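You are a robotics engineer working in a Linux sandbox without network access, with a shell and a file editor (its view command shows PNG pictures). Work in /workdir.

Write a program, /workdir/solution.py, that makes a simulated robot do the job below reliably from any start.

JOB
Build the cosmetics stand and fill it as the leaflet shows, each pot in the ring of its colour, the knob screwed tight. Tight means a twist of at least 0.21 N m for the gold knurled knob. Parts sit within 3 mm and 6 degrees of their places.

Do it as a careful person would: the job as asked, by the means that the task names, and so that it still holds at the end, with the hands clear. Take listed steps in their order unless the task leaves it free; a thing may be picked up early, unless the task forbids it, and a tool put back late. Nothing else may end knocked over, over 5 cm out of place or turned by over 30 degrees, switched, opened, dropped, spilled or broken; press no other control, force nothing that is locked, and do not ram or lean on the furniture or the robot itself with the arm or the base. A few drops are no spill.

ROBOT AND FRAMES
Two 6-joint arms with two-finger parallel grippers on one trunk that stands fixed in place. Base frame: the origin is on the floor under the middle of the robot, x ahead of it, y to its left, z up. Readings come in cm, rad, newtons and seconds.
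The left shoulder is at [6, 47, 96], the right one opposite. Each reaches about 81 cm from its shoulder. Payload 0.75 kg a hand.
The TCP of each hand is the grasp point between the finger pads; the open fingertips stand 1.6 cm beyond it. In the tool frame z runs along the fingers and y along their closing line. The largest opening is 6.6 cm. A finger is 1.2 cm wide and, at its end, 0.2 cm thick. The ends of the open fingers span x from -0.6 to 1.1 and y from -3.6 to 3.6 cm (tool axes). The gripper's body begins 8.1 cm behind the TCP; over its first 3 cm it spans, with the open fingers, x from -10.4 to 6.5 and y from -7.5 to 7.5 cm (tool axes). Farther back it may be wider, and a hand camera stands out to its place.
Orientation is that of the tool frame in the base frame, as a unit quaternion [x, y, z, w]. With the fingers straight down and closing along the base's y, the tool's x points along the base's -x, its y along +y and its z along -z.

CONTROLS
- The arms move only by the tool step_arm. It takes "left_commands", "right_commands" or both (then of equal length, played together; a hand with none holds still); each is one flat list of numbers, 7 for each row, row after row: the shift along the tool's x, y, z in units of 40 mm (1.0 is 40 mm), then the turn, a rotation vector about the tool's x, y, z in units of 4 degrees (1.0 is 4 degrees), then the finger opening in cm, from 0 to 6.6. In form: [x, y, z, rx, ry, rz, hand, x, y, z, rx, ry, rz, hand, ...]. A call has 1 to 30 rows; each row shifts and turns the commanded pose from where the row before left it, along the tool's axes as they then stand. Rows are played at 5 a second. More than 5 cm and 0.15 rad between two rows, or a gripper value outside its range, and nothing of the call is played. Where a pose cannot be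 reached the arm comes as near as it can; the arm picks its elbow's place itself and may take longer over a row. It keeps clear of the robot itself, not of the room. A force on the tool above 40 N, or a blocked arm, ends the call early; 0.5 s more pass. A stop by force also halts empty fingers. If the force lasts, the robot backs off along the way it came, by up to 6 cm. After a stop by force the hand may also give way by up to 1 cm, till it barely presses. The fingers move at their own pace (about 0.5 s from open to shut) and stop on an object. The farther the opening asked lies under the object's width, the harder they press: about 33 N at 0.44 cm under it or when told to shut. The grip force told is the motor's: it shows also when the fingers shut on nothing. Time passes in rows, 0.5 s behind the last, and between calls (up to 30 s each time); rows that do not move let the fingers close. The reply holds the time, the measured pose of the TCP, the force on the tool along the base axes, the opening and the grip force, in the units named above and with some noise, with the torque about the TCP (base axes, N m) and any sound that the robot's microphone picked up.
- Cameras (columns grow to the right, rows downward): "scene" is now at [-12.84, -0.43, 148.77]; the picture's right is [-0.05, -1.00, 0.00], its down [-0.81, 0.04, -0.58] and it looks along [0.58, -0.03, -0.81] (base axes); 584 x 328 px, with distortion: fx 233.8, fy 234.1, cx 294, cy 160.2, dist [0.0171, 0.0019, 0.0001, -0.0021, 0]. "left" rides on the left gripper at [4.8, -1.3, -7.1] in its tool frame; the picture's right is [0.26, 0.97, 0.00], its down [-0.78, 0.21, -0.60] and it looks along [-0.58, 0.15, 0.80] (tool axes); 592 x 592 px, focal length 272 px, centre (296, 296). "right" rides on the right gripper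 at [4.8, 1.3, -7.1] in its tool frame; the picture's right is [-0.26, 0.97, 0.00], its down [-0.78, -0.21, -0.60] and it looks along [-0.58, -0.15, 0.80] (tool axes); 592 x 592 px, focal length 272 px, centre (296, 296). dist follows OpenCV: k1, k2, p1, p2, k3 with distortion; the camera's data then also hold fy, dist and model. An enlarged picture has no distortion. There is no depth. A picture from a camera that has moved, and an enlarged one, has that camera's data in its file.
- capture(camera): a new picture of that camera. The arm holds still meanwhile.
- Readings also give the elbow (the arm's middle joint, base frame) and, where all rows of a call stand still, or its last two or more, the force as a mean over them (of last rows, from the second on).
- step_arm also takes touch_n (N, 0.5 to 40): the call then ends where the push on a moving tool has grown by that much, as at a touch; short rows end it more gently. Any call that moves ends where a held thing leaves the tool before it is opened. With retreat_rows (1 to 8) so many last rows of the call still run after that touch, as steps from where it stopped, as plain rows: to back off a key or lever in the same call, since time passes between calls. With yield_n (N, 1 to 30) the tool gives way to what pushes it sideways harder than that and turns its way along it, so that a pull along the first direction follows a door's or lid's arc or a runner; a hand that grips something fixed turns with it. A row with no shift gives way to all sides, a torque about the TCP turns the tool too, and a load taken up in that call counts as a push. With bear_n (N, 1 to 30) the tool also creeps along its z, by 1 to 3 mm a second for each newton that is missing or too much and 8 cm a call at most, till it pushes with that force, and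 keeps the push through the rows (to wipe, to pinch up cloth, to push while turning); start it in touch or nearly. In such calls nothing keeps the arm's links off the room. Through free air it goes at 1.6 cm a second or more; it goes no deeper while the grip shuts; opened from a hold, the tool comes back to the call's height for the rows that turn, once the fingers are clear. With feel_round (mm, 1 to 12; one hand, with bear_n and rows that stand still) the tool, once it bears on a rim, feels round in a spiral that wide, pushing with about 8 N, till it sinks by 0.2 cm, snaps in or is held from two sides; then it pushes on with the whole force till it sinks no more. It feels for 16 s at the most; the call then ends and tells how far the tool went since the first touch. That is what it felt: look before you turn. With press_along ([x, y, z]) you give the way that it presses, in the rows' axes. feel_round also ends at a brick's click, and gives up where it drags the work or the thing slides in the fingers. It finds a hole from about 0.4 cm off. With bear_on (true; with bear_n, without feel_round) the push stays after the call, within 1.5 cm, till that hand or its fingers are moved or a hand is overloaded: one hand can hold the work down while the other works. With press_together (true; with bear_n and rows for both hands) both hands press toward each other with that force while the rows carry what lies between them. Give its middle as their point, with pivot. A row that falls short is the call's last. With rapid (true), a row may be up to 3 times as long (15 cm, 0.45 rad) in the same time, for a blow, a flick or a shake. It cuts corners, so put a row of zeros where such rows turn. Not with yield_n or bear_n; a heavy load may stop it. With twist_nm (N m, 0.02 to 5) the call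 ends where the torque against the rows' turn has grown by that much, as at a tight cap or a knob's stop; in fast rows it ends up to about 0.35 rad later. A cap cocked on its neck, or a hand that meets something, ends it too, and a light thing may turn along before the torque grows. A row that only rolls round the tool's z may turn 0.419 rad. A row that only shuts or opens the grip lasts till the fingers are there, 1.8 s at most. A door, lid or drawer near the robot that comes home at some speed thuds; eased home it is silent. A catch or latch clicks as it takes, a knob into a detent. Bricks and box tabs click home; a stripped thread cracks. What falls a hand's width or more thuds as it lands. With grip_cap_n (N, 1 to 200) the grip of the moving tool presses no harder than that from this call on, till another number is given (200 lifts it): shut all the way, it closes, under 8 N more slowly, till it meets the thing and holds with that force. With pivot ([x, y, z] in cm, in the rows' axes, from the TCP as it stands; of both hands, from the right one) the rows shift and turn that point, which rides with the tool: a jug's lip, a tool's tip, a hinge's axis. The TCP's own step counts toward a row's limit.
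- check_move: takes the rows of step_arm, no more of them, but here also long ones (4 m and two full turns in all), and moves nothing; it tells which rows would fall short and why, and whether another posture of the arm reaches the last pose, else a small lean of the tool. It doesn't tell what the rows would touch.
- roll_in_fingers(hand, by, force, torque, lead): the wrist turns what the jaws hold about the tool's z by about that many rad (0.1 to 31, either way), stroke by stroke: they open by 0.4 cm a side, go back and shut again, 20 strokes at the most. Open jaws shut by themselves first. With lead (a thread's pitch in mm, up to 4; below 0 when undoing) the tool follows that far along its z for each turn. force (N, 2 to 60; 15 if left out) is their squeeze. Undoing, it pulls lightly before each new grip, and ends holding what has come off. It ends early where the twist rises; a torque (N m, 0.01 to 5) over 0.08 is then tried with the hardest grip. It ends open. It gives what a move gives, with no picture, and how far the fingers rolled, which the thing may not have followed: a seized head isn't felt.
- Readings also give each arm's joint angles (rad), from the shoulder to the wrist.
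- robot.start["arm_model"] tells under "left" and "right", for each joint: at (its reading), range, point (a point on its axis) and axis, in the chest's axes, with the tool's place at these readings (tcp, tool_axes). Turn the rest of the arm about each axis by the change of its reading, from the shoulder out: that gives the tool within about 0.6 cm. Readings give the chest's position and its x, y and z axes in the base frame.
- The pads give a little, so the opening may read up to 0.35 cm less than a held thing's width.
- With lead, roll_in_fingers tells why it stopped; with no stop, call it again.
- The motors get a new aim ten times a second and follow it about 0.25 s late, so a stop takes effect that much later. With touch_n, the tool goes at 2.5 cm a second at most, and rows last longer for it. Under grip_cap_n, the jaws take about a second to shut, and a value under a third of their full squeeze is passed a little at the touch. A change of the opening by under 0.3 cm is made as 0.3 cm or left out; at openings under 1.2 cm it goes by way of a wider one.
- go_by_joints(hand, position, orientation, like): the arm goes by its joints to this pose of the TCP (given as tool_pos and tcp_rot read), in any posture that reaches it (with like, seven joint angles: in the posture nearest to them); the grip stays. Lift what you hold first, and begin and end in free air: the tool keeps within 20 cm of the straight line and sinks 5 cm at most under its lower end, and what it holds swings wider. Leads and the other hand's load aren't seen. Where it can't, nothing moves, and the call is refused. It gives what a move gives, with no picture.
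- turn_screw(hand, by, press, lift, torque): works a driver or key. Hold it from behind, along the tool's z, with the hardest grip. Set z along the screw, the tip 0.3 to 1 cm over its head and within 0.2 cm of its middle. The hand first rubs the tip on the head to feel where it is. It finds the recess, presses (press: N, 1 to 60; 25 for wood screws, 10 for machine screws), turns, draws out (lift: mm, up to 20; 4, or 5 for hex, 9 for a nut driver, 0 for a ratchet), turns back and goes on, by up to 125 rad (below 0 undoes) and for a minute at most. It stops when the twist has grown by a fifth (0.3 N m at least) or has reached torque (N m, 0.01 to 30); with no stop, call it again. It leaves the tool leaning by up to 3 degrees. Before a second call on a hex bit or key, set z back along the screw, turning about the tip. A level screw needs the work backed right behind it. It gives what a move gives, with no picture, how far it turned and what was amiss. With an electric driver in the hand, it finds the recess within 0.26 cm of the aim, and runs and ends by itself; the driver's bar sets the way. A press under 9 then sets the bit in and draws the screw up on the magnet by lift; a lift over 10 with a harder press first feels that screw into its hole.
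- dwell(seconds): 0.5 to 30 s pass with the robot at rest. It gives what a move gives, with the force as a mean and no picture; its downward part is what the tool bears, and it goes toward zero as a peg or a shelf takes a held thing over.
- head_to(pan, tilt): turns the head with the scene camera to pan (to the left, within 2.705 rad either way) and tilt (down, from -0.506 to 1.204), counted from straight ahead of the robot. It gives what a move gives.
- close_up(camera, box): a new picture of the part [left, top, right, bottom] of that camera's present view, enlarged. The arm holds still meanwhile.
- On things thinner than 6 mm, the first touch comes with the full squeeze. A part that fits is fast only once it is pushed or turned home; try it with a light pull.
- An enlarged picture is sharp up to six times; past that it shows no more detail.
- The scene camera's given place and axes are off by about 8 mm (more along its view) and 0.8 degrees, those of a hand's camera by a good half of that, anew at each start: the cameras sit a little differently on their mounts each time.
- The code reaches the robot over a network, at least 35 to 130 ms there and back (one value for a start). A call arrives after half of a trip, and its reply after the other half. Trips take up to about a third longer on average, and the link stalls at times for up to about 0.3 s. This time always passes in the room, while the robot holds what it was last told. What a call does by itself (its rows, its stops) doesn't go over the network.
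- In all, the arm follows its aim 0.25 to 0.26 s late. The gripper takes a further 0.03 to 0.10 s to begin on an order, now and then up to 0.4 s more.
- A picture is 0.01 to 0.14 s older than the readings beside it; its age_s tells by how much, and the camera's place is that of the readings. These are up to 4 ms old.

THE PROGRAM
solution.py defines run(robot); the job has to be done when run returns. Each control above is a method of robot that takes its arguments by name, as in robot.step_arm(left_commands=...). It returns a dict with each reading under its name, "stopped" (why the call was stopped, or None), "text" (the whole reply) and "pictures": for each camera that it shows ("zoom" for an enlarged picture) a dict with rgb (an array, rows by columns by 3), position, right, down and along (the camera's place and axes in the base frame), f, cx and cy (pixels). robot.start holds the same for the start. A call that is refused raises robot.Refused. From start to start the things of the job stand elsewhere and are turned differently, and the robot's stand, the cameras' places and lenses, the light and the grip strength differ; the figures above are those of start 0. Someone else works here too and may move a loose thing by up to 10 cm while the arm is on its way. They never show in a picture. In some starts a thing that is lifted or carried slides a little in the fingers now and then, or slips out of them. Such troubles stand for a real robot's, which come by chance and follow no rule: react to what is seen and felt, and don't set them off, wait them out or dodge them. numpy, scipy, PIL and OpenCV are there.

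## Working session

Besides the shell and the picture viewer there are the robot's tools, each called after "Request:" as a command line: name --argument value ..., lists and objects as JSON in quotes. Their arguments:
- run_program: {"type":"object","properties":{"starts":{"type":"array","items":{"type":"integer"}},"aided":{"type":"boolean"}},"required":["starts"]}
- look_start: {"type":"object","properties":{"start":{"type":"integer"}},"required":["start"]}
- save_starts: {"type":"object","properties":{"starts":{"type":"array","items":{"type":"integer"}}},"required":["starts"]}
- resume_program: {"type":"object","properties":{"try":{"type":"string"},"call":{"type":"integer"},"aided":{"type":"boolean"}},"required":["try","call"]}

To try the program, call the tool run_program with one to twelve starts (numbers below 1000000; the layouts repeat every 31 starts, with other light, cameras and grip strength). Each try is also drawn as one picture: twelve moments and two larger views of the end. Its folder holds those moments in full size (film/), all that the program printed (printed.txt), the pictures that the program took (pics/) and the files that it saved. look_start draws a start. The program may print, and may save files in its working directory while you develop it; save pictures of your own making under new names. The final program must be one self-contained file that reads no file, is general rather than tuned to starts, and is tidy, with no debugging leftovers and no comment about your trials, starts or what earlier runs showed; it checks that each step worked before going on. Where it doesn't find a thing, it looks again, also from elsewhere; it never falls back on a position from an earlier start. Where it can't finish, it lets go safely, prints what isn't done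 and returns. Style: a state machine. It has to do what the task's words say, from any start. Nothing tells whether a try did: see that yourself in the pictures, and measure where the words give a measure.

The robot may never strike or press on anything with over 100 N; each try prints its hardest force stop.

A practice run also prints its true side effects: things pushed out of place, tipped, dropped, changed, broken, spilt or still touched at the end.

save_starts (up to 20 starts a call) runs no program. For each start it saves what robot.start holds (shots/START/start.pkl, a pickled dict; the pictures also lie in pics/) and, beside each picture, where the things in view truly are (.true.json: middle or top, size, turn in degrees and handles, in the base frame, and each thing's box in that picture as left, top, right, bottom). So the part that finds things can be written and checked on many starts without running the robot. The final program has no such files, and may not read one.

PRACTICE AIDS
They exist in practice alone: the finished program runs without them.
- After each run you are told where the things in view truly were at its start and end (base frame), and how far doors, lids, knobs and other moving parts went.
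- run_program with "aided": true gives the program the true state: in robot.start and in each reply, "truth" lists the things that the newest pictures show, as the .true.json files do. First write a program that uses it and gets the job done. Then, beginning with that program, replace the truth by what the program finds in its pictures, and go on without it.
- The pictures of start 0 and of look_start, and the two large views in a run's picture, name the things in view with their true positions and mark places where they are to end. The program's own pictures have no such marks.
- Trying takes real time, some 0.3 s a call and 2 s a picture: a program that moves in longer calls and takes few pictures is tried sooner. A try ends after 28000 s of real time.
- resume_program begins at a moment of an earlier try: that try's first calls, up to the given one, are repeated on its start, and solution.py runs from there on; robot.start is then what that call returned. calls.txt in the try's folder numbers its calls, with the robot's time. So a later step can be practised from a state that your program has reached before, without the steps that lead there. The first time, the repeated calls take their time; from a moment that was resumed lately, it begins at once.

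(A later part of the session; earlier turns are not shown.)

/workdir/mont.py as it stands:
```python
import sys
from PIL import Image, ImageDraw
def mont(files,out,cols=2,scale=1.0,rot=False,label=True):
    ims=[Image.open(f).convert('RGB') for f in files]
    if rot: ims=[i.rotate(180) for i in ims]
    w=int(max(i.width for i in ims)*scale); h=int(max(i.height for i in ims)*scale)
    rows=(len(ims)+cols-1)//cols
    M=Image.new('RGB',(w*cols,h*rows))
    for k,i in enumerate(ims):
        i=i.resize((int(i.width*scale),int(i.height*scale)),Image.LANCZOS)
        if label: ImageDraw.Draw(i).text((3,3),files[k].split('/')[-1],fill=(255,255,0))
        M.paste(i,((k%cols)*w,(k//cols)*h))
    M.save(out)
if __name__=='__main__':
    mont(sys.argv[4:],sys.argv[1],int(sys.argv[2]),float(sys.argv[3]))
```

View /workdir/v/a.png

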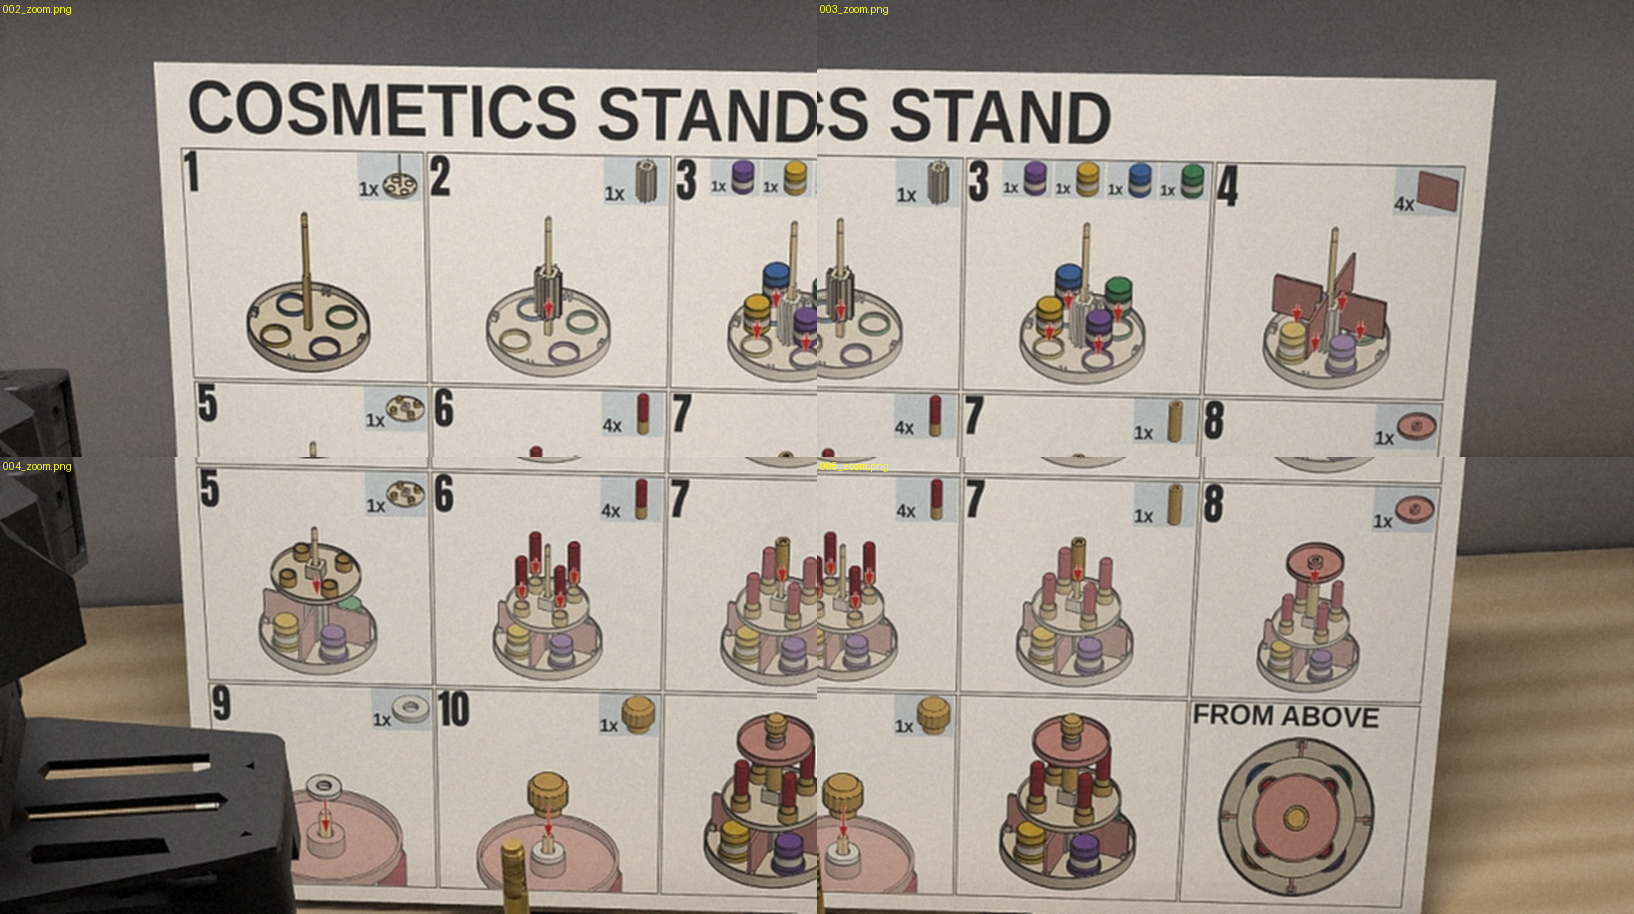

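View /workdir/v/b.png

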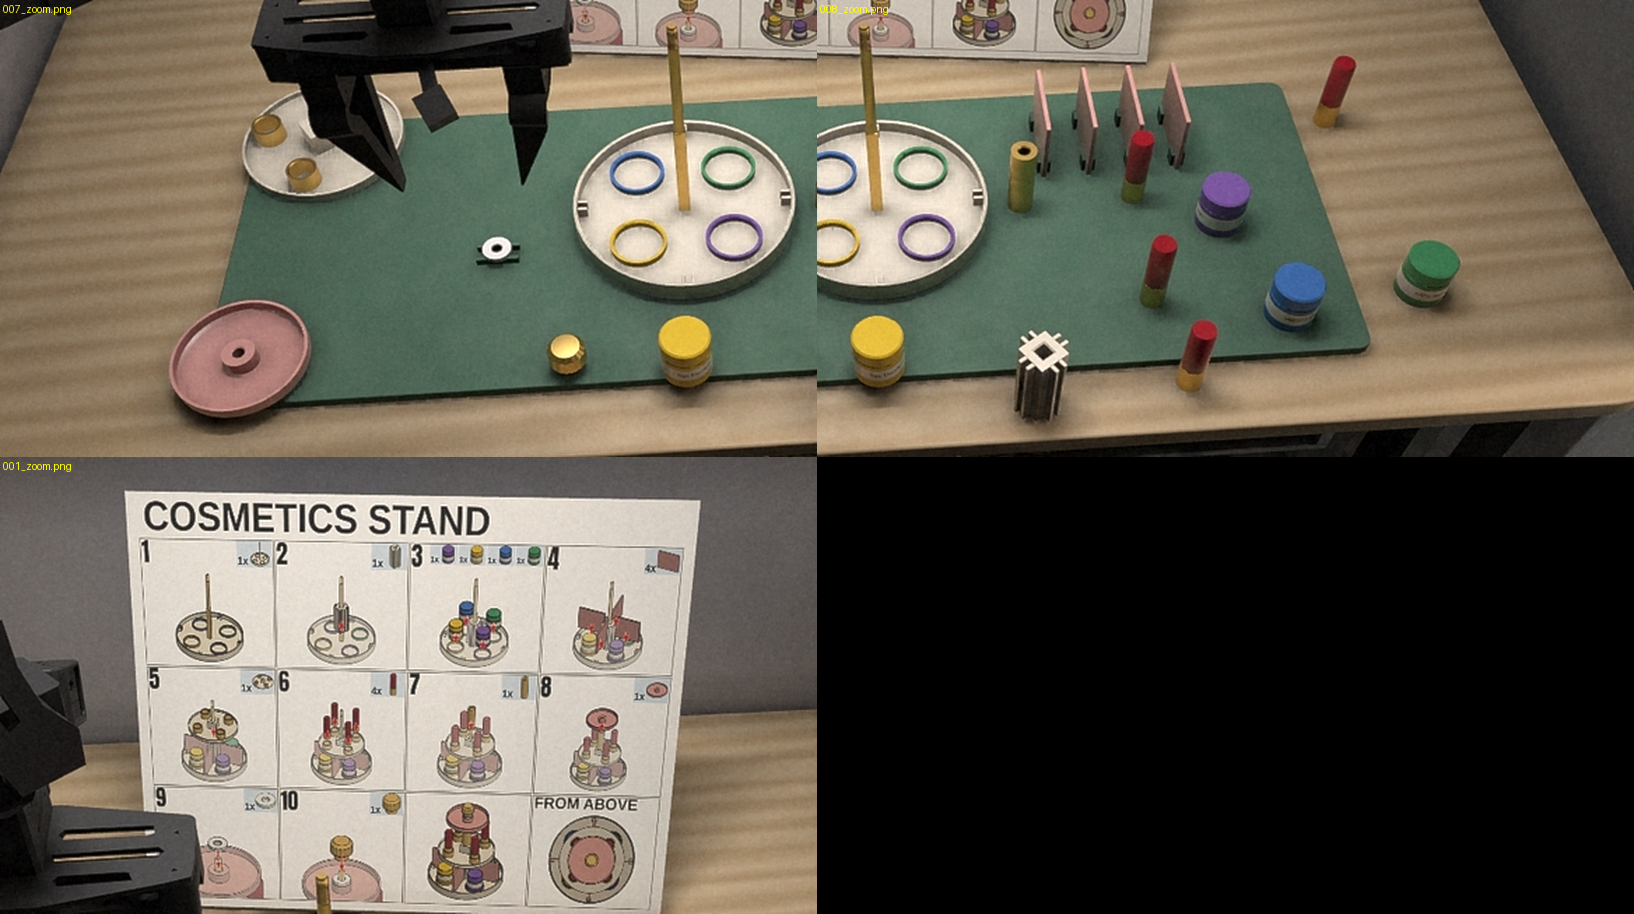

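View /workdir/v/c.png

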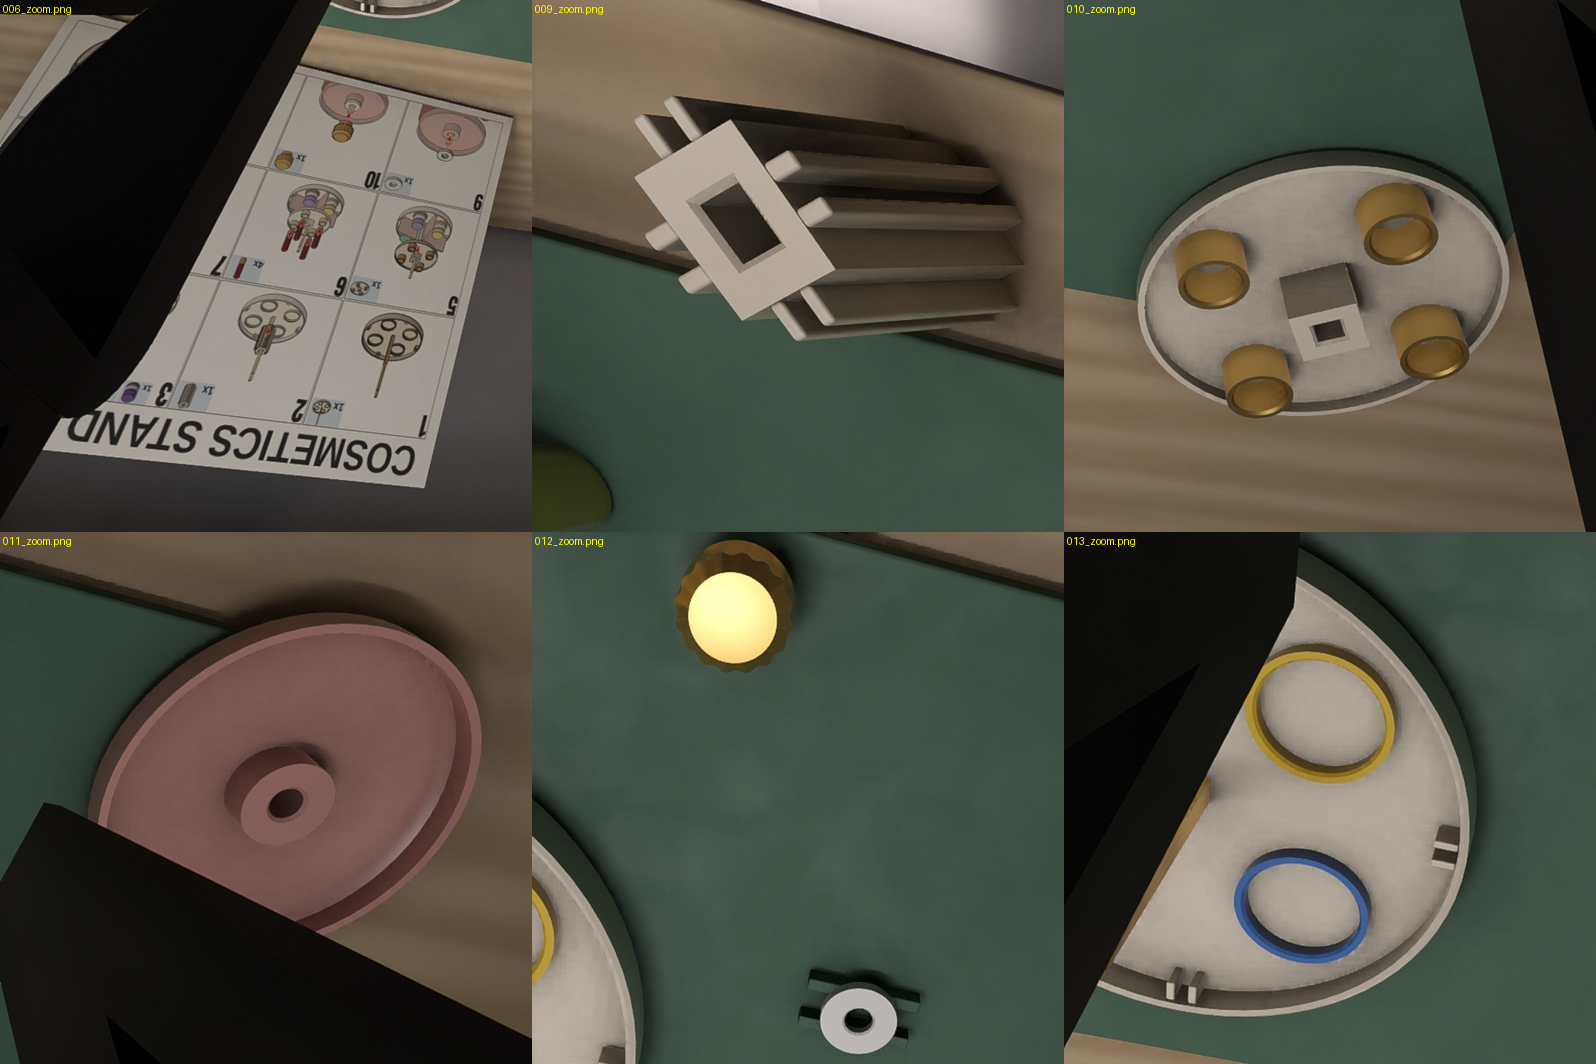

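```bash
cd /workdir; python3 - <<'E'
import json,pickle
import numpy as np
names=set()
for s in range(20):
    d={}
    for c in ['scene','left','right']:
        for t in json.load(open(f'/workdir/shots/{s}/pics/000_{c}.true.json'))['things']:
            d[(t['name'],tuple(t['centre']))]=t
    st=pickle.load(open(f'shots/{s}/start.pkl','rb'))
    print('---',s,len(d),st['left_tool_pos'],st['right_tool_pos'],st['head pan, tilt'],st['pictures']['scene']['position'],st['chest position'], st['pictures']['scene']['f'], st['pictures']['left']['f'])
    for k in sorted(d):
        t=d[k]; names.add((t['name'],tuple(t['size'])))
        if t['tilt'] or 'foot' in t['name'] or 'tray' in t['name'] or 'colu' in t['name'] or 'spac' in t['name']: print('  ',t['name'][-10:],t['centre'],t['yaw'],t['tilt'],end=';')
    print([ (t['centre'],t['yaw']) for t in d.values() if 'divider' in t['name']][:1])
print(names)
E
python3 - <<'E'
import sys; sys.path.insert(0,'/workdir')
from PIL import Image, ImageDraw
M=Image.new('RGB',(1680,1500))
for s in range(20):
    im=Image.open(f'/workdir/shots/{s}/pics/000_scene.png').crop((140,10,450,230)).resize((420,300),Image.LANCZOS)
    ImageDraw.Draw(im).text((3,3),str(s),fill=(255,255,0))
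    M.paste(im,((s%4)*420,(s//4)*300))
M.save('/workdir/v/a.png')
E
```

```text
--- 0 16 [32.76, 13.19, 104.12] [22.89, -78.83, 107.67] [-0.054, 0.951] [-12.84  -0.43 148.77] [-0.01, -0.0, 96.0] 233.8 271.9
   stick tray [64.0, 33.4, 76.3] 35.0 0;   stand foot [53.0, 0.8, 85.3] -90.0 0;   old spacer [53.3, -11.7, 78.3] -80.0 0;   eam column [33.5, -10.9, 77.5] -56.0 0;[([60.0, -14.2, 78.0], 0.0)]
--- 1 16 [31.94, 15.18, 105.93] [27.11, -9.84, 107.83] [0.213, 0.874] [-12.53   1.77 149.39] [0.03, 0.0, 96.01] 213.7 271.9
   stick tray [60.3, 46.8, 76.3] 23.0 0;   stand foot [49.5, 9.1, 85.3] -91.0 0;   old spacer [46.7, 38.0, 78.3] -116.0 0;   eam column [34.2, 5.2, 78.5] 78.0 0;[([55.0, -4.2, 78.0], 0.0)]
--- 2 16 [33.84, 10.03, 104.0] [37.31, -18.56, 100.98] [-0.182, 0.787] [-11.98  -1.6  150.16] [-0.01, -0.01, 95.99] 239.8 271.9
   stick tray [56.9, 41.3, 76.3] 105.0 0;   stand foot [51.2, 2.1, 85.3] 2.0 0;   old spacer [40.0, 18.2, 78.3] 146.0 0;   eam column [27.5, 29.4, 77.5] 82.0 0;   d lipstick [54.3, -37.2, 75.0] 178.0 90;    green pot [26.3, -29.6, 76.0] -93.0 90;   yellow pot [28.9, -1.5, 76.6] -176.0 17;[([55.0, -9.2, 78.0], 0.0)]
--- 3 16 [32.07, 14.87, 106.6] [27.58, -8.43, 104.86] [0.286, 1.035] [-13.71   2.06 148.14] [-0.0, -0.0, 95.98] 238.5 271.9
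   stick tray [48.8, 41.3, 76.3] -67.0 0;   stand foot [38.0, 5.8, 85.3] -90.0 0;   old spacer [40.2, 19.6, 78.3] -124.0 0;   eam column [23.8, 4.8, 78.5] 49.0 0;[([45.0, -9.2, 78.0], 0.0)]
--- 4 16 [27.07, 10.09, 107.43] [37.16, -18.93, 102.68] [-0.161, 0.983] [-13.14  -1.22 148.53] [0.01, -0.0, 96.0] 200.3 271.9
   stick tray [54.7, 39.9, 76.3] 115.0 0;   stand foot [48.0, 5.8, 85.3] -90.0 0;   old spacer [29.7, 10.5, 77.3] 167.0 0;   eam column [56.9, 25.5, 78.5] 42.0 0;   d lipstick [27.4, -27.9, 75.0] -90.0 90;   l blue pot [32.1, -34.9, 76.6] -149.0 20;[([55.0, -9.2, 78.0], 0.0)]
--- 5 16 [33.55, 11.0, 103.49] [30.32, -18.09, 107.4] [0.052, 0.74] [-11.6    0.48 150.57] [-0.01, -0.0, 96.01] 256.9 271.9
   stick tray [59.3, 33.9, 76.3] -144.0 0;   stand foot [47.4, 0.7, 85.3] -178.0 0;   old spacer [31.8, 12.2, 77.3] 160.0 0;   eam column [42.8, -13.4, 78.5] -172.0 0;   l blue pot [34.0, -36.4, 76.6] 25.0 18;[([60.0, -14.2, 78.0], 0.0)]
--- 6 16 [36.88, 19.58, 100.75] [31.68, -15.58, 106.32] [0.248, 0.745] [-11.9    2.22 150.52] [-0.0, -0.0, 96.02] 202.6 271.9
   stick tray [60.3, 41.0, 76.3] -33.0 0;   stand foot [48.0, 5.8, 85.3] -90.0 0;   old spacer [54.8, 28.6, 78.3] 89.0 0;   eam column [32.5, 23.5, 78.5] -24.0 0;   d lipstick [30.0, -37.4, 75.0] 165.0 90;    green pot [26.7, -22.6, 76.0] -87.0 90;[([55.0, -9.2, 78.0], 0.0)]
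--- 7 16 [32.99, 12.55, 98.99] [37.8, -17.57, 98.92] [0.042, 0.853] [-12.22   0.36 149.57] [0.01, -0.0, 95.99] 257.1 271.9
   stick tray [56.1, 36.9, 76.3] -170.0 0;   stand foot [43.0, 0.8, 85.3] -90.0 0;   old spacer [38.8, 23.9, 78.3] -166.0 0;   eam column [23.9, 16.1, 77.5] -149.0 0;[([50.0, -14.2, 78.0], 0.0)]
--- 8 16 [39.72, 12.52, 96.41] [36.39, -20.37, 98.65] [-0.089, 0.691] [-11.4   -0.83 151.03] [-0.0, -0.0, 96.02] 247.6 271.9
   stick tray [72.5, 37.7, 76.2] -102.0 8;   stand foot [58.0, 5.8, 85.3] -90.0 0;   old spacer [39.5, 23.7, 77.3] 171.0 0;   eam column [38.9, -2.0, 77.5] 91.0 0;   purple pot [45.5, -35.2, 76.6] -25.0 18;[([65.0, -9.2, 78.0], 0.0)]
--- 9 16 [37.29, 33.21, 103.73] [28.81, -1.39, 103.67] [-0.014, 0.845] [-1.2160e+01 -1.2000e-01  1.4965e+02] [-0.01, -0.01, 96.01] 222.9 271.9
   stick tray [51.1, 45.7, 76.3] -155.0 0;   stand foot [44.0, 12.3, 85.3] -90.0 0;   old spacer [28.1, 9.4, 78.3] -80.0 0;   eam column [28.8, 28.3, 78.5] -139.0 0;   d lipstick [22.8, -23.1, 75.0] -88.0 90;   d lipstick [27.7, -30.5, 75.0] 177.0 90;[([51.1, -2.7, 78.0], 0.0)]
--- 10 16 [38.83, 15.18, 96.48] [24.7, -65.75, 103.03] [-0.269, 0.679] [-11.64  -2.48 151.14] [-0.0, -0.0, 96.02] 213.3 271.9
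   stick tray [72.8, 38.8, 76.2] -5.0 7;   stand foot [58.0, 5.8, 85.3] -90.0 0;   old spacer [42.5, 15.8, 78.3] -177.0 0;   eam column [37.0, 8.8, 77.5] 29.0 0;    green pot [46.7, -37.6, 76.0] -178.0 90;   purple pot [54.9, -36.6, 76.0] -2.0 90;[([65.0, -9.2, 78.0], 0.0)]
--- 11 16 [33.61, 10.65, 104.95] [47.21, -31.54, 98.99] [-0.227, 0.866] [-12.5   -1.9  149.47] [-0.0, 0.0, 96.0] 236.0 271.9
   stick tray [59.6, 37.5, 76.3] -99.0 0;   stand foot [53.0, 0.8, 85.3] -90.0 0;   old spacer [53.6, 23.4, 78.3] 122.0 0;   eam column [60.0, 23.6, 78.5] -155.0 0;   l blue pot [37.3, -40.3, 76.6] 116.0 17;[([60.0, -14.2, 78.0], 0.0)]
--- 12 16 [33.42, 11.33, 105.13] [31.14, -16.73, 106.89] [0.136, 0.869] [-12.38   1.14 149.44] [-0.0, -0.01, 96.0] 222.2 271.9
   stick tray [54.5, 33.8, 76.3] -75.0 0;   stand foot [44.2, 2.4, 85.3] -177.0 0;   old spacer [55.2, -11.5, 78.3] -88.0 0;   eam column [39.0, 17.6, 78.5] -54.0 0;[([55.0, -14.2, 78.0], 0.0)]
--- 13 16 [30.34, 18.18, 108.37] [22.42, -67.33, 99.69] [0.197, 0.988] [-13.23   1.5  148.49] [-0.0, -0.0, 96.0] 220.3 271.9
   stick tray [68.0, 43.5, 76.3] 73.0 8;   stand foot [51.8, 13.8, 85.3] -2.0 0;   old spacer [62.7, -0.4, 78.3] 76.0 0;   eam column [66.1, 14.4, 78.5] -4.0 0;[([60.5, -3.3, 78.0], 0.0)]
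--- 14 16 [34.14, 8.6, 104.0] [32.18, -14.35, 99.66] [0.257, 0.984] [-13.31   1.94 148.51] [0.01, 0.01, 95.99] 209.8 271.9
   stick tray [60.5, 32.2, 76.3] -104.0 0;   stand foot [48.7, 1.6, 85.3] -91.0 0;   old spacer [52.2, 20.0, 78.3] 128.0 0;   eam column [33.3, -0.1, 78.5] -163.0 0;   l blue pot [27.0, -35.1, 76.0] 93.0 90;[([55.4, -13.5, 78.0], -1.0)]
--- 15 16 [32.45, 13.95, 101.65] [32.8, -13.03, 105.05] [-0.028, 0.817] [-12.    -0.24 149.89] [-0.0, -0.02, 95.99] 256.1 271.9
   stick tray [50.0, 38.1, 76.3] 103.0 0;   stand foot [37.6, 7.8, 85.3] 84.0 0;   old spacer [54.9, 18.8, 78.3] 74.0 0;   eam column [23.7, 7.1, 77.5] -11.0 0;   l blue pot [21.0, -16.4, 76.0] 97.0 89;[([49.5, -8.5, 78.0], -1.0)]
--- 16 16 [27.64, 8.21, 105.71] [33.17, -25.4, 101.8] [0.178, 0.922] [-12.75   1.42 149.01] [0.02, 0.0, 95.99] 245.4 271.9
   stick tray [56.7, 35.4, 76.3] 98.0 0;   stand foot [48.0, 0.8, 85.3] -90.0 0;   old spacer [56.5, 16.6, 78.3] 56.0 0;   eam column [31.7, 1.4, 78.5] -155.0 0;   purple pot [58.7, -40.4, 76.6] -123.0 17;[([55.0, -14.2, 78.0], 0.0)]
--- 17 16 [28.03, 7.11, 106.11] [35.89, -21.3, 102.68] [-0.052, 0.785] [-11.85  -0.47 150.15] [0.01, -0.01, 95.98] 200.2 271.9
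   stick tray [58.8, 35.4, 76.3] -14.0 0;   stand foot [53.2, -1.3, 85.3] 79.0 0;   old spacer [64.9, 14.6, 78.3] 8.0 0;   eam column [51.8, 22.0, 78.5] -116.0 0;   yellow pot [34.2, 10.0, 76.6] -180.0 19;[([60.0, -14.2, 78.0], 0.0)]
--- 18 16 [35.96, 21.28, 103.95] [21.34, -68.28, 99.56] [0.29, 0.81] [-12.32   2.5  149.96] [-0.0, -0.02, 95.99] 250.9 271.9
   stick tray [57.8, 42.4, 76.3] 171.0 0;   stand foot [51.8, 7.1, 85.3] -88.0 0;   old spacer [62.7, 29.2, 78.3] 171.0 0;   eam column [50.6, 29.4, 78.5] 3.0 0;[([59.2, -7.7, 78.0], 2.0)]
--- 19 16 [30.74, 17.44, 107.84] [34.06, -9.07, 103.28] [0.428, 0.948] [-13.52   3.28 148.81] [-0.01, 0.0, 96.01] 200.6 271.9
   stick tray [57.6, 44.8, 76.3] -37.0 0;   stand foot [48.0, 10.8, 85.3] -90.0 0;   old spacer [27.6, 27.8, 77.3] 63.0 0;   eam column [33.6, 25.5, 78.5] 152.0 0;   d lipstick [26.8, -23.0, 75.0] 84.0 90;   yellow pot [28.9, 10.2, 76.6] 24.0 17;[([55.0, -4.2, 78.0], 0.0)]
{('cream stand foot', (19.1, 19.1, 20.6)), ('grooved cream column', (4.0, 4.0, 7.0)), ('small blue pot', (4.0, 4.0, 4.2)), ('red lipstick', (2.0, 2.0, 7.2)), ('small green pot', (4.0, 4.0, 4.2)), ('small yellow pot', (4.0, 4.0, 4.2)), ('gold spacer', (2.2, 2.1, 6.6)), ('pink divider', (7.6, 0.4, 6.0)), ('small purple pot', (4.0, 4.0, 4.2)), ('cream lipstick tray', (14.4, 14.4, 2.6))}
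```

View /workdir/v/a.png

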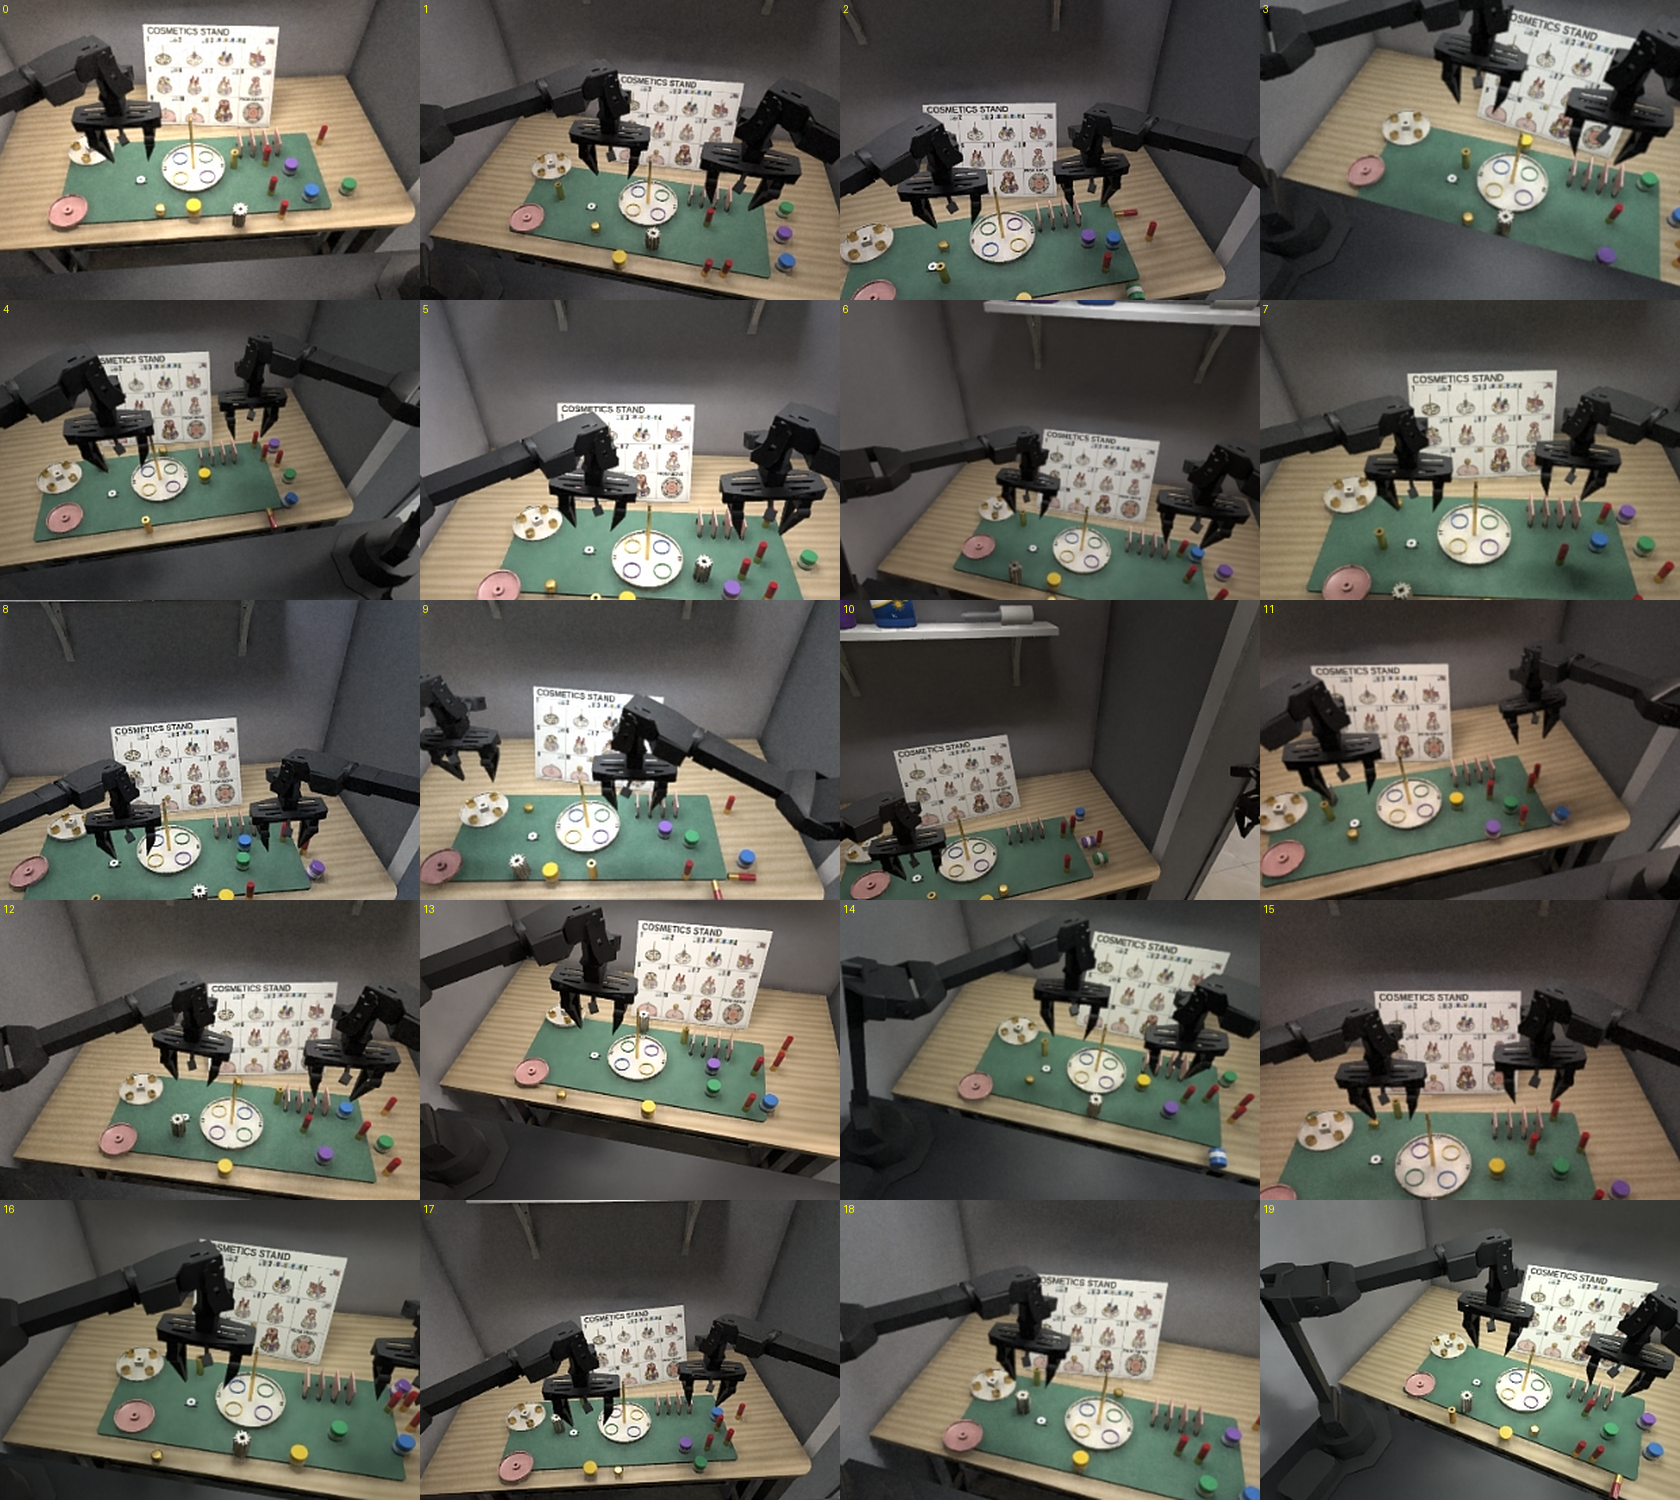

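```bash
cd /workdir; cat > solution.py <<'E'
import numpy as np, time, os, sys
from scipy.spatial.transform import Rotation as Rot
def run(robot):
    print(os.getcwd(), os.listdir('.'), os.path.exists('/workdir/mont.py'), os.cpu_count())
    def show(r,t0,tag):
        print(tag,'wall %.2f'%(time.time()-t0),'t',r['time'],r['left_tool_pos'],r['left_tcp_rot'],r['left_wrist_force'],r['stopped'],list(r['pictures']))
    def st(rows,tag,**k):
        t0=time.time()
        r=robot.step_arm(left_commands=[float(x) for row in rows for x in row],**k)
        show(r,t0,tag); return r
    r=st([[0,0,0,0,0,0,6.6]],'still'); print(r['text']); print(r.keys())
    r=st([[0,0,0,0,0,0,6.6]],'still')
    r=st([[-0.5,0,0,0,0,0,6.6]]*4,'x+8')
    r=st([[0,0,0,0,0,0,6.6]]*3,'still')
    t0=time.time(); r=robot.dwell(seconds=1); show(r,t0,'dwell')
    for i in range(6): r=st([[-0.025,0,0,0,0,0,6.6]],'x+.1')
    for i in range(6): r=st([[0.025,0,0,0,0,0,6.6]],'x-.1')
    for i in range(6): r=st([[0,0.025,0,0,0,0,6.6]],'y+.1')
    for i in range(6): r=st([[0,-0.025,0,0,0,0,6.6]],'y-.1')
    for i in range(6): r=st([[0,0,0.025,0,0,0,6.6]],'z-.1')
    for i in range(6): r=st([[0,0,-0.025,0,0,0,6.6]],'z+.1')
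    t0=time.time(); r=robot.check_move(left_commands=[-5,0,0,0,0,0,6.6]); print(r['text'],time.time()-t0); print(r.keys())
    t0=time.time(); r=robot.check_move(left_commands=[-15,0,0,0,0,0,6.6]); print(r['text'],time.time()-t0)
    t0=time.time(); r=robot.capture(camera='left'); print(r['text'],time.time()-t0, r.keys())
    t0=time.time(); r=robot.close_up(camera='left',box=[100,100,200,200]); print(r['text'],time.time()-t0, r.keys())
    t0=time.time(); r=robot.head_to(pan=0,tilt=0.9); show(r,t0,'head')
    t0=time.time(); r=robot.go_by_joints(hand='left',position=[40,20,100],orientation=[0,1,0,0]); show(r,t0,'gbj'); print(r['text'])
E
```

```text
(no output)
```

Request:
run_program --starts '[0]'

```text
start 0: the program ran to its end; ended at 39 s after 47 calls; force stops 0; side effects: none; picture: runs/003_start0/film.png
truly, at the start (base frame, cm): cream stand foot middle [53.0, 0.8, 85.3], turned -90.0 degrees; grooved cream column middle [33.5, -10.9, 77.5], turned -56.0 degrees; small green pot middle [42.1, -43.9, 76.1], turned -174.0 degrees; pink divider middle [60.0, -14.2, 78.0], turned 0.0 degrees; red lipstick middle [34.4, -23.0, 77.6], turned -51.0 degrees; small blue pot middle [39.8, -32.1, 77.1], turned -166.0 degrees; pink divider middle [60.0, -18.2, 78.0], turned 0.0 degrees; red lipstick middle [53.4, -21.6, 78.6], turned 158.0 degrees; small yellow pot middle [37.0, 1.3, 77.1], turned 24.0 degrees; pink divider middle [60.0, -22.2, 78.0], turned 0.0 degrees; red lipstick middle [62.3, -41.4, 77.6], turned 100.0 degrees; small purple pot middle [50.0, -28.5, 77.1], turned -101.0 degrees; pink divider middle [60.0, -26.2, 78.0], turned 0.0 degrees; red lipstick middle [42.0, -21.3, 78.6], turned -35.0 degrees; cream lipstick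 tray middle [64.0, 33.4, 76.3], turned 35.0 degrees; gold spacer middle [53.3, -11.7, 78.3], turned -80.0 degrees
truly, at the end (base frame, cm): cream stand foot middle [53.0, 0.8, 85.3], turned -90.0 degrees; grooved cream column middle [33.5, -10.9, 77.5], turned -56.0 degrees; small green pot middle [42.1, -43.9, 76.1], turned -174.0 degrees; pink divider middle [60.0, -14.2, 78.0], turned 0.0 degrees; red lipstick middle [34.4, -23.0, 77.6], turned -51.0 degrees; small blue pot middle [39.8, -32.1, 77.1], turned -166.0 degrees; pink divider middle [60.0, -18.2, 78.0], turned 0.0 degrees; red lipstick middle [53.4, -21.6, 78.6], turned 158.0 degrees; small yellow pot middle [37.0, 1.3, 77.1], turned 24.0 degrees; pink divider middle [60.0, -22.2, 78.0], turned 0.0 degrees; red lipstick middle [62.3, -41.4, 77.6], turned 100.0 degrees; small purple pot middle [50.0, -28.5, 77.1], turned -101.0 degrees; pink divider middle [60.0, -26.2, 78.0], turned 0.0 degrees; red lipstick middle [42.0, -21.3, 78.6], turned -35.0 degrees; cream lipstick tray middle [64.0, 33.4, 76.3], turned 35.0 degrees; gold spacer middle [53.3, -11.7, 78.3], turned -80.0 degrees
.19, 103.7] [0.0, 1.0, 0.006, -0.007] [6.7, -6.4, 5.0] None []
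z-.1 wall 0.57 t 29.2 [40.92, 13.17, 103.68] [0.0, 1.0, 0.006, -0.006] [6.8, -5.2, 5.4] None []
z-.1 wall 0.43 t 30.0 [40.92, 13.19, 103.6] [0.0, 1.0, 0.006, -0.006] [6.5, -5.7, 5.0] None []
z-.1 wall 0.42 t 30.8 [40.88, 13.2, 103.3] [0.0, 1.0, 0.007, -0.008] [8.1, -7.5, 4.4] None []
z+.1 wall 0.44 t 31.7 [40.88, 13.2, 103.29] [0.0, 1.0, 0.007, -0.008] [5.0, -4.0, 3.2] None []
z+.1 wall 0.46 t 32.5 [40.84, 13.23, 103.3] [0.0, 1.0, 0.008, -0.009] [-3.4, 4.2, -3.1] None []
z+.1 wall 0.45 t 33.3 [40.83, 13.23, 103.31] [0.0, 1.0, 0.008, -0.009] [-2.1, 2.9, -3.2] None []
z+.1 wall 0.44 t 34.1 [40.8, 13.28, 103.37] [0.0, 1.0, 0.009, -0.01] [-5.0, 6.7, -6.0] None []
z+.1 wall 0.61 t 35.0 [40.81, 13.21, 103.66] [0.0, 1.0, 0.008, -0.009] [-7.2, 7.4, -6.4] None []
z+.1 wall 0.45 t 35.8 [40.8, 13.22, 103.69] [0.0, 1.0, 0.008, -0.009] [-7.0, 7.2, -6.1] None []
left hand would fall short: row 1 (row 1: the arm is stretched; short by 13.6 cm and 0.0 rad; no clear posture reaches the last pose from here) 0.11856317520141602
dict_keys(['stopped', 'text', 'left hand would fall short', 'pictures'])
left hand would fall short: row 1 (row 1: the arm is stretched; short by 53.6 cm and 0.0 rad; no clear posture reaches the last pose from here) 0.13922739028930664
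taken 0.47902798652648926 dict_keys(['stopped', 'text', 'taken', 'pictures'])
5.92 times; it has an f, cx and cy of its own 0.42129945755004883 dict_keys(['stopped', 'text', '5.92 times; it has an f, cx and cy of its own', 'pictures'])
head wall 0.59 t 37.5 [40.8, 13.23, 103.73] [0.0, 1.0, 0.008, -0.009] [-7.0, 5.9, -5.3] None []
gbj wall 0.77 t 38.8 [39.98, 19.93, 98.65] [0.0, 1.0, 0.009, -0.012] [12.1, -9.1, 2.1] None []
time: 38.8
left_tool_pos: [39.98, 19.93, 98.65]
left_tcp_rot: [0.0, 1.0, 0.009, -0.012]
left_wrist_force: [12.1, -9.1, 2.1]
left_wrist_torque: [0.15, 0.18, -0.05]
left_gripper_width: 6.6
left_grip_force: 0.0
left_joint angles: [0.672, 0.295, 0.0, 1.422, 0.0, 1.457, 0.67]
left_elbow: [17.3, 38.01, 122.99]
right_tool_pos: [22.87, -78.79, 107.65]
right_tcp_rot: [0.0, 1.0, 0.006, -0.004]
right_wrist_force: [0.4, -0.8, -0.4]
right_wrist_torque: [0.03, -0.01, 0.01]
right_gripper_width: 6.6
right_grip_force: 0.0
right_joint angles: [-1.082, 0.012, 0.0, 1.501, -0.002, 1.642, -1.084]
right_elbow: [8.99, -52.6, 125.89]
chest position: [-0.01, -0.0, 96.0]
chest axes: [[1.0, 0.0, 0.0], [0.0, 1.0, 0.0], [0.0, 0.0, 1.0]]
head pan, tilt: [0.002, 0.901]
```

```bash
cd /workdir; cat runs/003*/printed.txt; ls runs/003*/pics | head -20
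```

```text
/workdir/runs/003_start0 ['.link', 'solution.py', 'printed.txt', 'pics'] True 2
still wall 0.48 t 0.8 [32.79, 13.16, 104.11] [0.001, 1.0, 0.005, -0.005] [4.4, -7.1, 4.6] None []
time: 0.8
left_tool_pos: [32.79, 13.16, 104.11]
left_tcp_rot: [0.001, 1.0, 0.005, -0.005]
left_wrist_force: [4.4, -7.1, 4.6]
left_mean force: [3.03, -3.56, 2.25]
left_wrist_torque: [0.14, 0.23, -0.03]
left_gripper_width: 6.6
left_grip_force: 0.0
left_joint angles: [0.901, 0.26, 0.0, 1.29, 0.002, 1.606, 0.897]
left_elbow: [14.41, 36.4, 123.48]
right_tool_pos: [22.89, -78.82, 107.66]
right_tcp_rot: [0.0, 1.0, 0.007, -0.003]
right_wrist_force: [2.4, -3.0, 2.0]
right_mean force: [1.11, -2.53, 1.69]
right_wrist_torque: [0.17, 0.02, -0.01]
right_gripper_width: 6.6
right_grip_force: 0.1
right_joint angles: [-1.084, 0.014, 0.0, 1.499, 0.0, 1.642, -1.084]
right_elbow: [8.99, -52.6, 125.89]
left joints allow a turn about the tool's z of: [3.84, -2.094]
chest position: [-0.01, -0.0, 96.0]
chest axes: [[1.0, 0.0, 0.0], [0.0, 1.0, 0.0], [0.0, 0.0, 1.0]]
head pan, tilt: [-0.054, 0.951]
dict_keys(['stopped', 'text', 'time', 'left_tool_pos', 'left_tcp_rot', 'left_wrist_force', 'left_mean force', 'left_wrist_torque', 'left_gripper_width', 'left_grip_force', 'left_joint angles', 'left_elbow', 'right_tool_pos', 'right_tcp_rot', 'right_wrist_force', 'right_mean force', 'right_wrist_torque', 'right_gripper_width', 'right_grip_force', 'right_joint angles', 'right_elbow', "left joints allow a turn about the tool's z of", 'chest position', 'chest axes', 'head pan, tilt', 'pictures'])
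still wall 0.47 t 1.6 [32.78, 13.16, 104.1] [0.001, 1.0, 0.005, -0.005] [4.9, -6.1, 4.0] None []
x+8 wall 0.81 t 3.1 [40.62, 13.23, 104.12] [-0.002, 1.0, 0.005, -0.006] [-11.4, 9.7, -6.7] None []
still wall 0.65 t 4.3 [40.65, 13.2, 104.17] [-0.001, 1.0, 0.004, -0.005] [-11.3, 11.2, -6.7] None []
dwell wall 0.83 t 5.9 [40.65, 13.18, 104.17] [-0.001, 1.0, 0.004, -0.005] [-10.0, 10.1, -5.8] None []
x+.1 wall 0.65 t 6.7 [40.7, 13.13, 104.16] [0.0, 1.0, 0.005, -0.005] [-11.3, 10.7, -6.7] None []
x+.1 wall 0.47 t 7.6 [40.72, 13.13, 104.17] [0.001, 1.0, 0.005, -0.005] [-11.7, 10.4, -5.4] None []
x+.1 wall 0.48 t 8.4 [40.88, 13.11, 104.12] [0.001, 1.0, 0.005, -0.006] [-10.7, 10.8, -7.0] None []
x+.1 wall 0.47 t 9.2 [40.94, 13.07, 104.17] [0.001, 1.0, 0.005, -0.006] [-11.4, 10.9, -6.4] None []
x+.1 wall 0.48 t 10.1 [41.03, 13.09, 104.12] [0.001, 1.0, 0.005, -0.006] [-12.3, 10.7, -6.4] None []
x+.1 wall 0.47 t 10.9 [41.13, 13.11, 104.13] [0.001, 1.0, 0.005, -0.006] [-12.0, 11.6, -6.6] None []
x-.1 wall 0.47 t 11.7 [41.17, 13.16, 104.15] [0.001, 1.0, 0.005, -0.006] [-2.6, 2.4, -0.3] None []
x-.1 wall 0.64 t 12.5 [41.18, 13.16, 104.14] [0.001, 1.0, 0.005, -0.006] [6.2, -4.0, 5.6] None []
x-.1 wall 0.46 t 13.3 [41.18, 13.15, 104.12] [0.0, 1.0, 0.005, -0.006] [6.1, -4.4, 4.8] None []
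x-.1 wall 0.47 t 14.2 [41.12, 13.12, 104.08] [0.0, 1.0, 0.006, -0.006] [7.0, -6.4, 6.3] None []
x-.1 wall 0.48 t 15.0 [41.03, 13.18, 103.7] [0.0, 1.0, 0.009, -0.009] [10.2, -10.0, 5.2] None []
x-.1 wall 0.46 t 15.8 [40.99, 13.11, 103.7] [0.0, 1.0, 0.009, -0.009] [9.6, -8.4, 5.2] None []
y+.1 wall 0.48 t 16.7 [40.9, 13.18, 103.42] [0.0, 1.0, 0.011, -0.011] [13.2, -12.3, 5.7] None []
y+.1 wall 0.48 t 17.5 [40.89, 13.17, 103.34] [0.0, 1.0, 0.011, -0.011] [13.2, -12.6, 5.0] None []
y+.1 wall 0.63 t 18.3 [40.86, 13.21, 103.17] [0.0, 1.0, 0.011, -0.012] [14.3, -13.9, 4.9] None []
y+.1 wall 0.48 t 19.1 [40.89, 13.3, 103.19] [0.001, 1.0, 0.011, -0.012] [13.7, -15.1, 5.2] None []
y+.1 wall 0.47 t 20.0 [40.82, 13.4, 103.21] [0.001, 1.0, 0.012, -0.013] [14.4, -14.2, 5.9] None []
y+.1 wall 0.47 t 20.8 [40.84, 13.5, 103.22] [0.001, 1.0, 0.012, -0.013] [14.9, -14.2, 6.0] None []
y-.1 wall 0.45 t 21.6 [40.84, 13.5, 103.23] [0.001, 1.0, 0.011, -0.012] [10.6, -10.6, 3.3] None []
y-.1 wall 0.46 t 22.4 [40.84, 13.5, 103.24] [0.001, 1.0, 0.011, -0.012] [3.5, -3.7, -0.5] None []
y-.1 wall 0.47 t 23.3 [40.85, 13.5, 103.27] [0.001, 1.0, 0.011, -0.012] [-2.7, 2.4, -4.9] None []
y-.1 wall 0.60 t 24.1 [40.87, 13.46, 103.48] [0.0, 1.0, 0.01, -0.01] [-4.9, 4.9, -6.4] None []
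y-.1 wall 0.44 t 24.9 [40.92, 13.42, 103.62] [0.0, 1.0, 0.009, -0.01] [-6.0, 6.1, -6.5] None []
y-.1 wall 0.49 t 25.9 [40.83, 13.33, 103.68] [0.0, 1.0, 0.009, -0.009] [-6.9, 7.5, -6.6] None []
z-.1 wall 0.44 t 26.7 [40.85, 13.27, 103.77] [0.0, 1.0, 0.008, -0.009] [-4.1, 3.6, -3.0] None []
z-.1 wall 0.44 t 27.5 [40.9, 13.22, 103.77] [0.0, 1.0, 0.007, -0.007] [5.0, -4.7, 4.3] None []
z-.1 wall 0.44 t 28.4 [40.91, 13.19, 103.7] [0.0, 1.0, 0.006, -0.007] [6.7, -6.4, 5.0] None []
z-.1 wall 0.57 t 29.2 [40.92, 13.17, 103.68] [0.0, 1.0, 0.006, -0.006] [6.8, -5.2, 5.4] None []
z-.1 wall 0.43 t 30.0 [40.92, 13.19, 103.6] [0.0, 1.0, 0.006, -0.006] [6.5, -5.7, 5.0] None []
z-.1 wall 0.42 t 30.8 [40.88, 13.2, 103.3] [0.0, 1.0, 0.007, -0.008] [8.1, -7.5, 4.4] None []
z+.1 wall 0.44 t 31.7 [40.88, 13.2, 103.29] [0.0, 1.0, 0.007, -0.008] [5.0, -4.0, 3.2] None []
z+.1 wall 0.46 t 32.5 [40.84, 13.23, 103.3] [0.0, 1.0, 0.008, -0.009] [-3.4, 4.2, -3.1] None []
z+.1 wall 0.45 t 33.3 [40.83, 13.23, 103.31] [0.0, 1.0, 0.008, -0.009] [-2.1, 2.9, -3.2] None []
z+.1 wall 0.44 t 34.1 [40.8, 13.28, 103.37] [0.0, 1.0, 0.009, -0.01] [-5.0, 6.7, -6.0] None []
z+.1 wall 0.61 t 35.0 [40.81, 13.21, 103.66] [0.0, 1.0, 0.008, -0.009] [-7.2, 7.4, -6.4] None []
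z+.1 wall 0.45 t 35.8 [40.8, 13.22, 103.69] [0.0, 1.0, 0.008, -0.009] [-7.0, 7.2, -6.1] None []
left hand would fall short: row 1 (row 1: the arm is stretched; short by 13.6 cm and 0.0 rad; no clear posture reaches the last pose from here) 0.11856317520141602
dict_keys(['stopped', 'text', 'left hand would fall short', 'pictures'])
left hand would fall short: row 1 (row 1: the arm is stretched; short by 53.6 cm and 0.0 rad; no clear posture reaches the last pose from here) 0.13922739028930664
taken 0.47902798652648926 dict_keys(['stopped', 'text', 'taken', 'pictures'])
5.92 times; it has an f, cx and cy of its own 0.42129945755004883 dict_keys(['stopped', 'text', '5.92 times; it has an f, cx and cy of its own', 'pictures'])
head wall 0.59 t 37.5 [40.8, 13.23, 103.73] [0.0, 1.0, 0.008, -0.009] [-7.0, 5.9, -5.3] None []
gbj wall 0.77 t 38.8 [39.98, 19.93, 98.65] [0.0, 1.0, 0.009, -0.012] [12.1, -9.1, 2.1] None []
time: 38.8
left_tool_pos: [39.98, 19.93, 98.65]
left_tcp_rot: [0.0, 1.0, 0.009, -0.012]
left_wrist_force: [12.1, -9.1, 2.1]
left_wrist_torque: [0.15, 0.18, -0.05]
left_gripper_width: 6.6
left_grip_force: 0.0
left_joint angles: [0.672, 0.295, 0.0, 1.422, 0.0, 1.457, 0.67]
left_elbow: [17.3, 38.01, 122.99]
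right_tool_pos: [22.87, -78.79, 107.65]
right_tcp_rot: [0.0, 1.0, 0.006, -0.004]
right_wrist_force: [0.4, -0.8, -0.4]
right_wrist_torque: [0.03, -0.01, 0.01]
right_gripper_width: 6.6
right_grip_force: 0.0
right_joint angles: [-1.082, 0.012, 0.0, 1.501, -0.002, 1.642, -1.084]
right_elbow: [8.99, -52.6, 125.89]
chest position: [-0.01, -0.0, 96.0]
chest axes: [[1.0, 0.0, 0.0], [0.0, 1.0, 0.0], [0.0, 0.0, 1.0]]
head pan, tilt: [0.002, 0.901]
000_left.json
000_left.png
000_right.json
000_right.png
000_scene.json
000_scene.png
050_left.json
050_left.png
051_zoom.json
051_zoom.png
```

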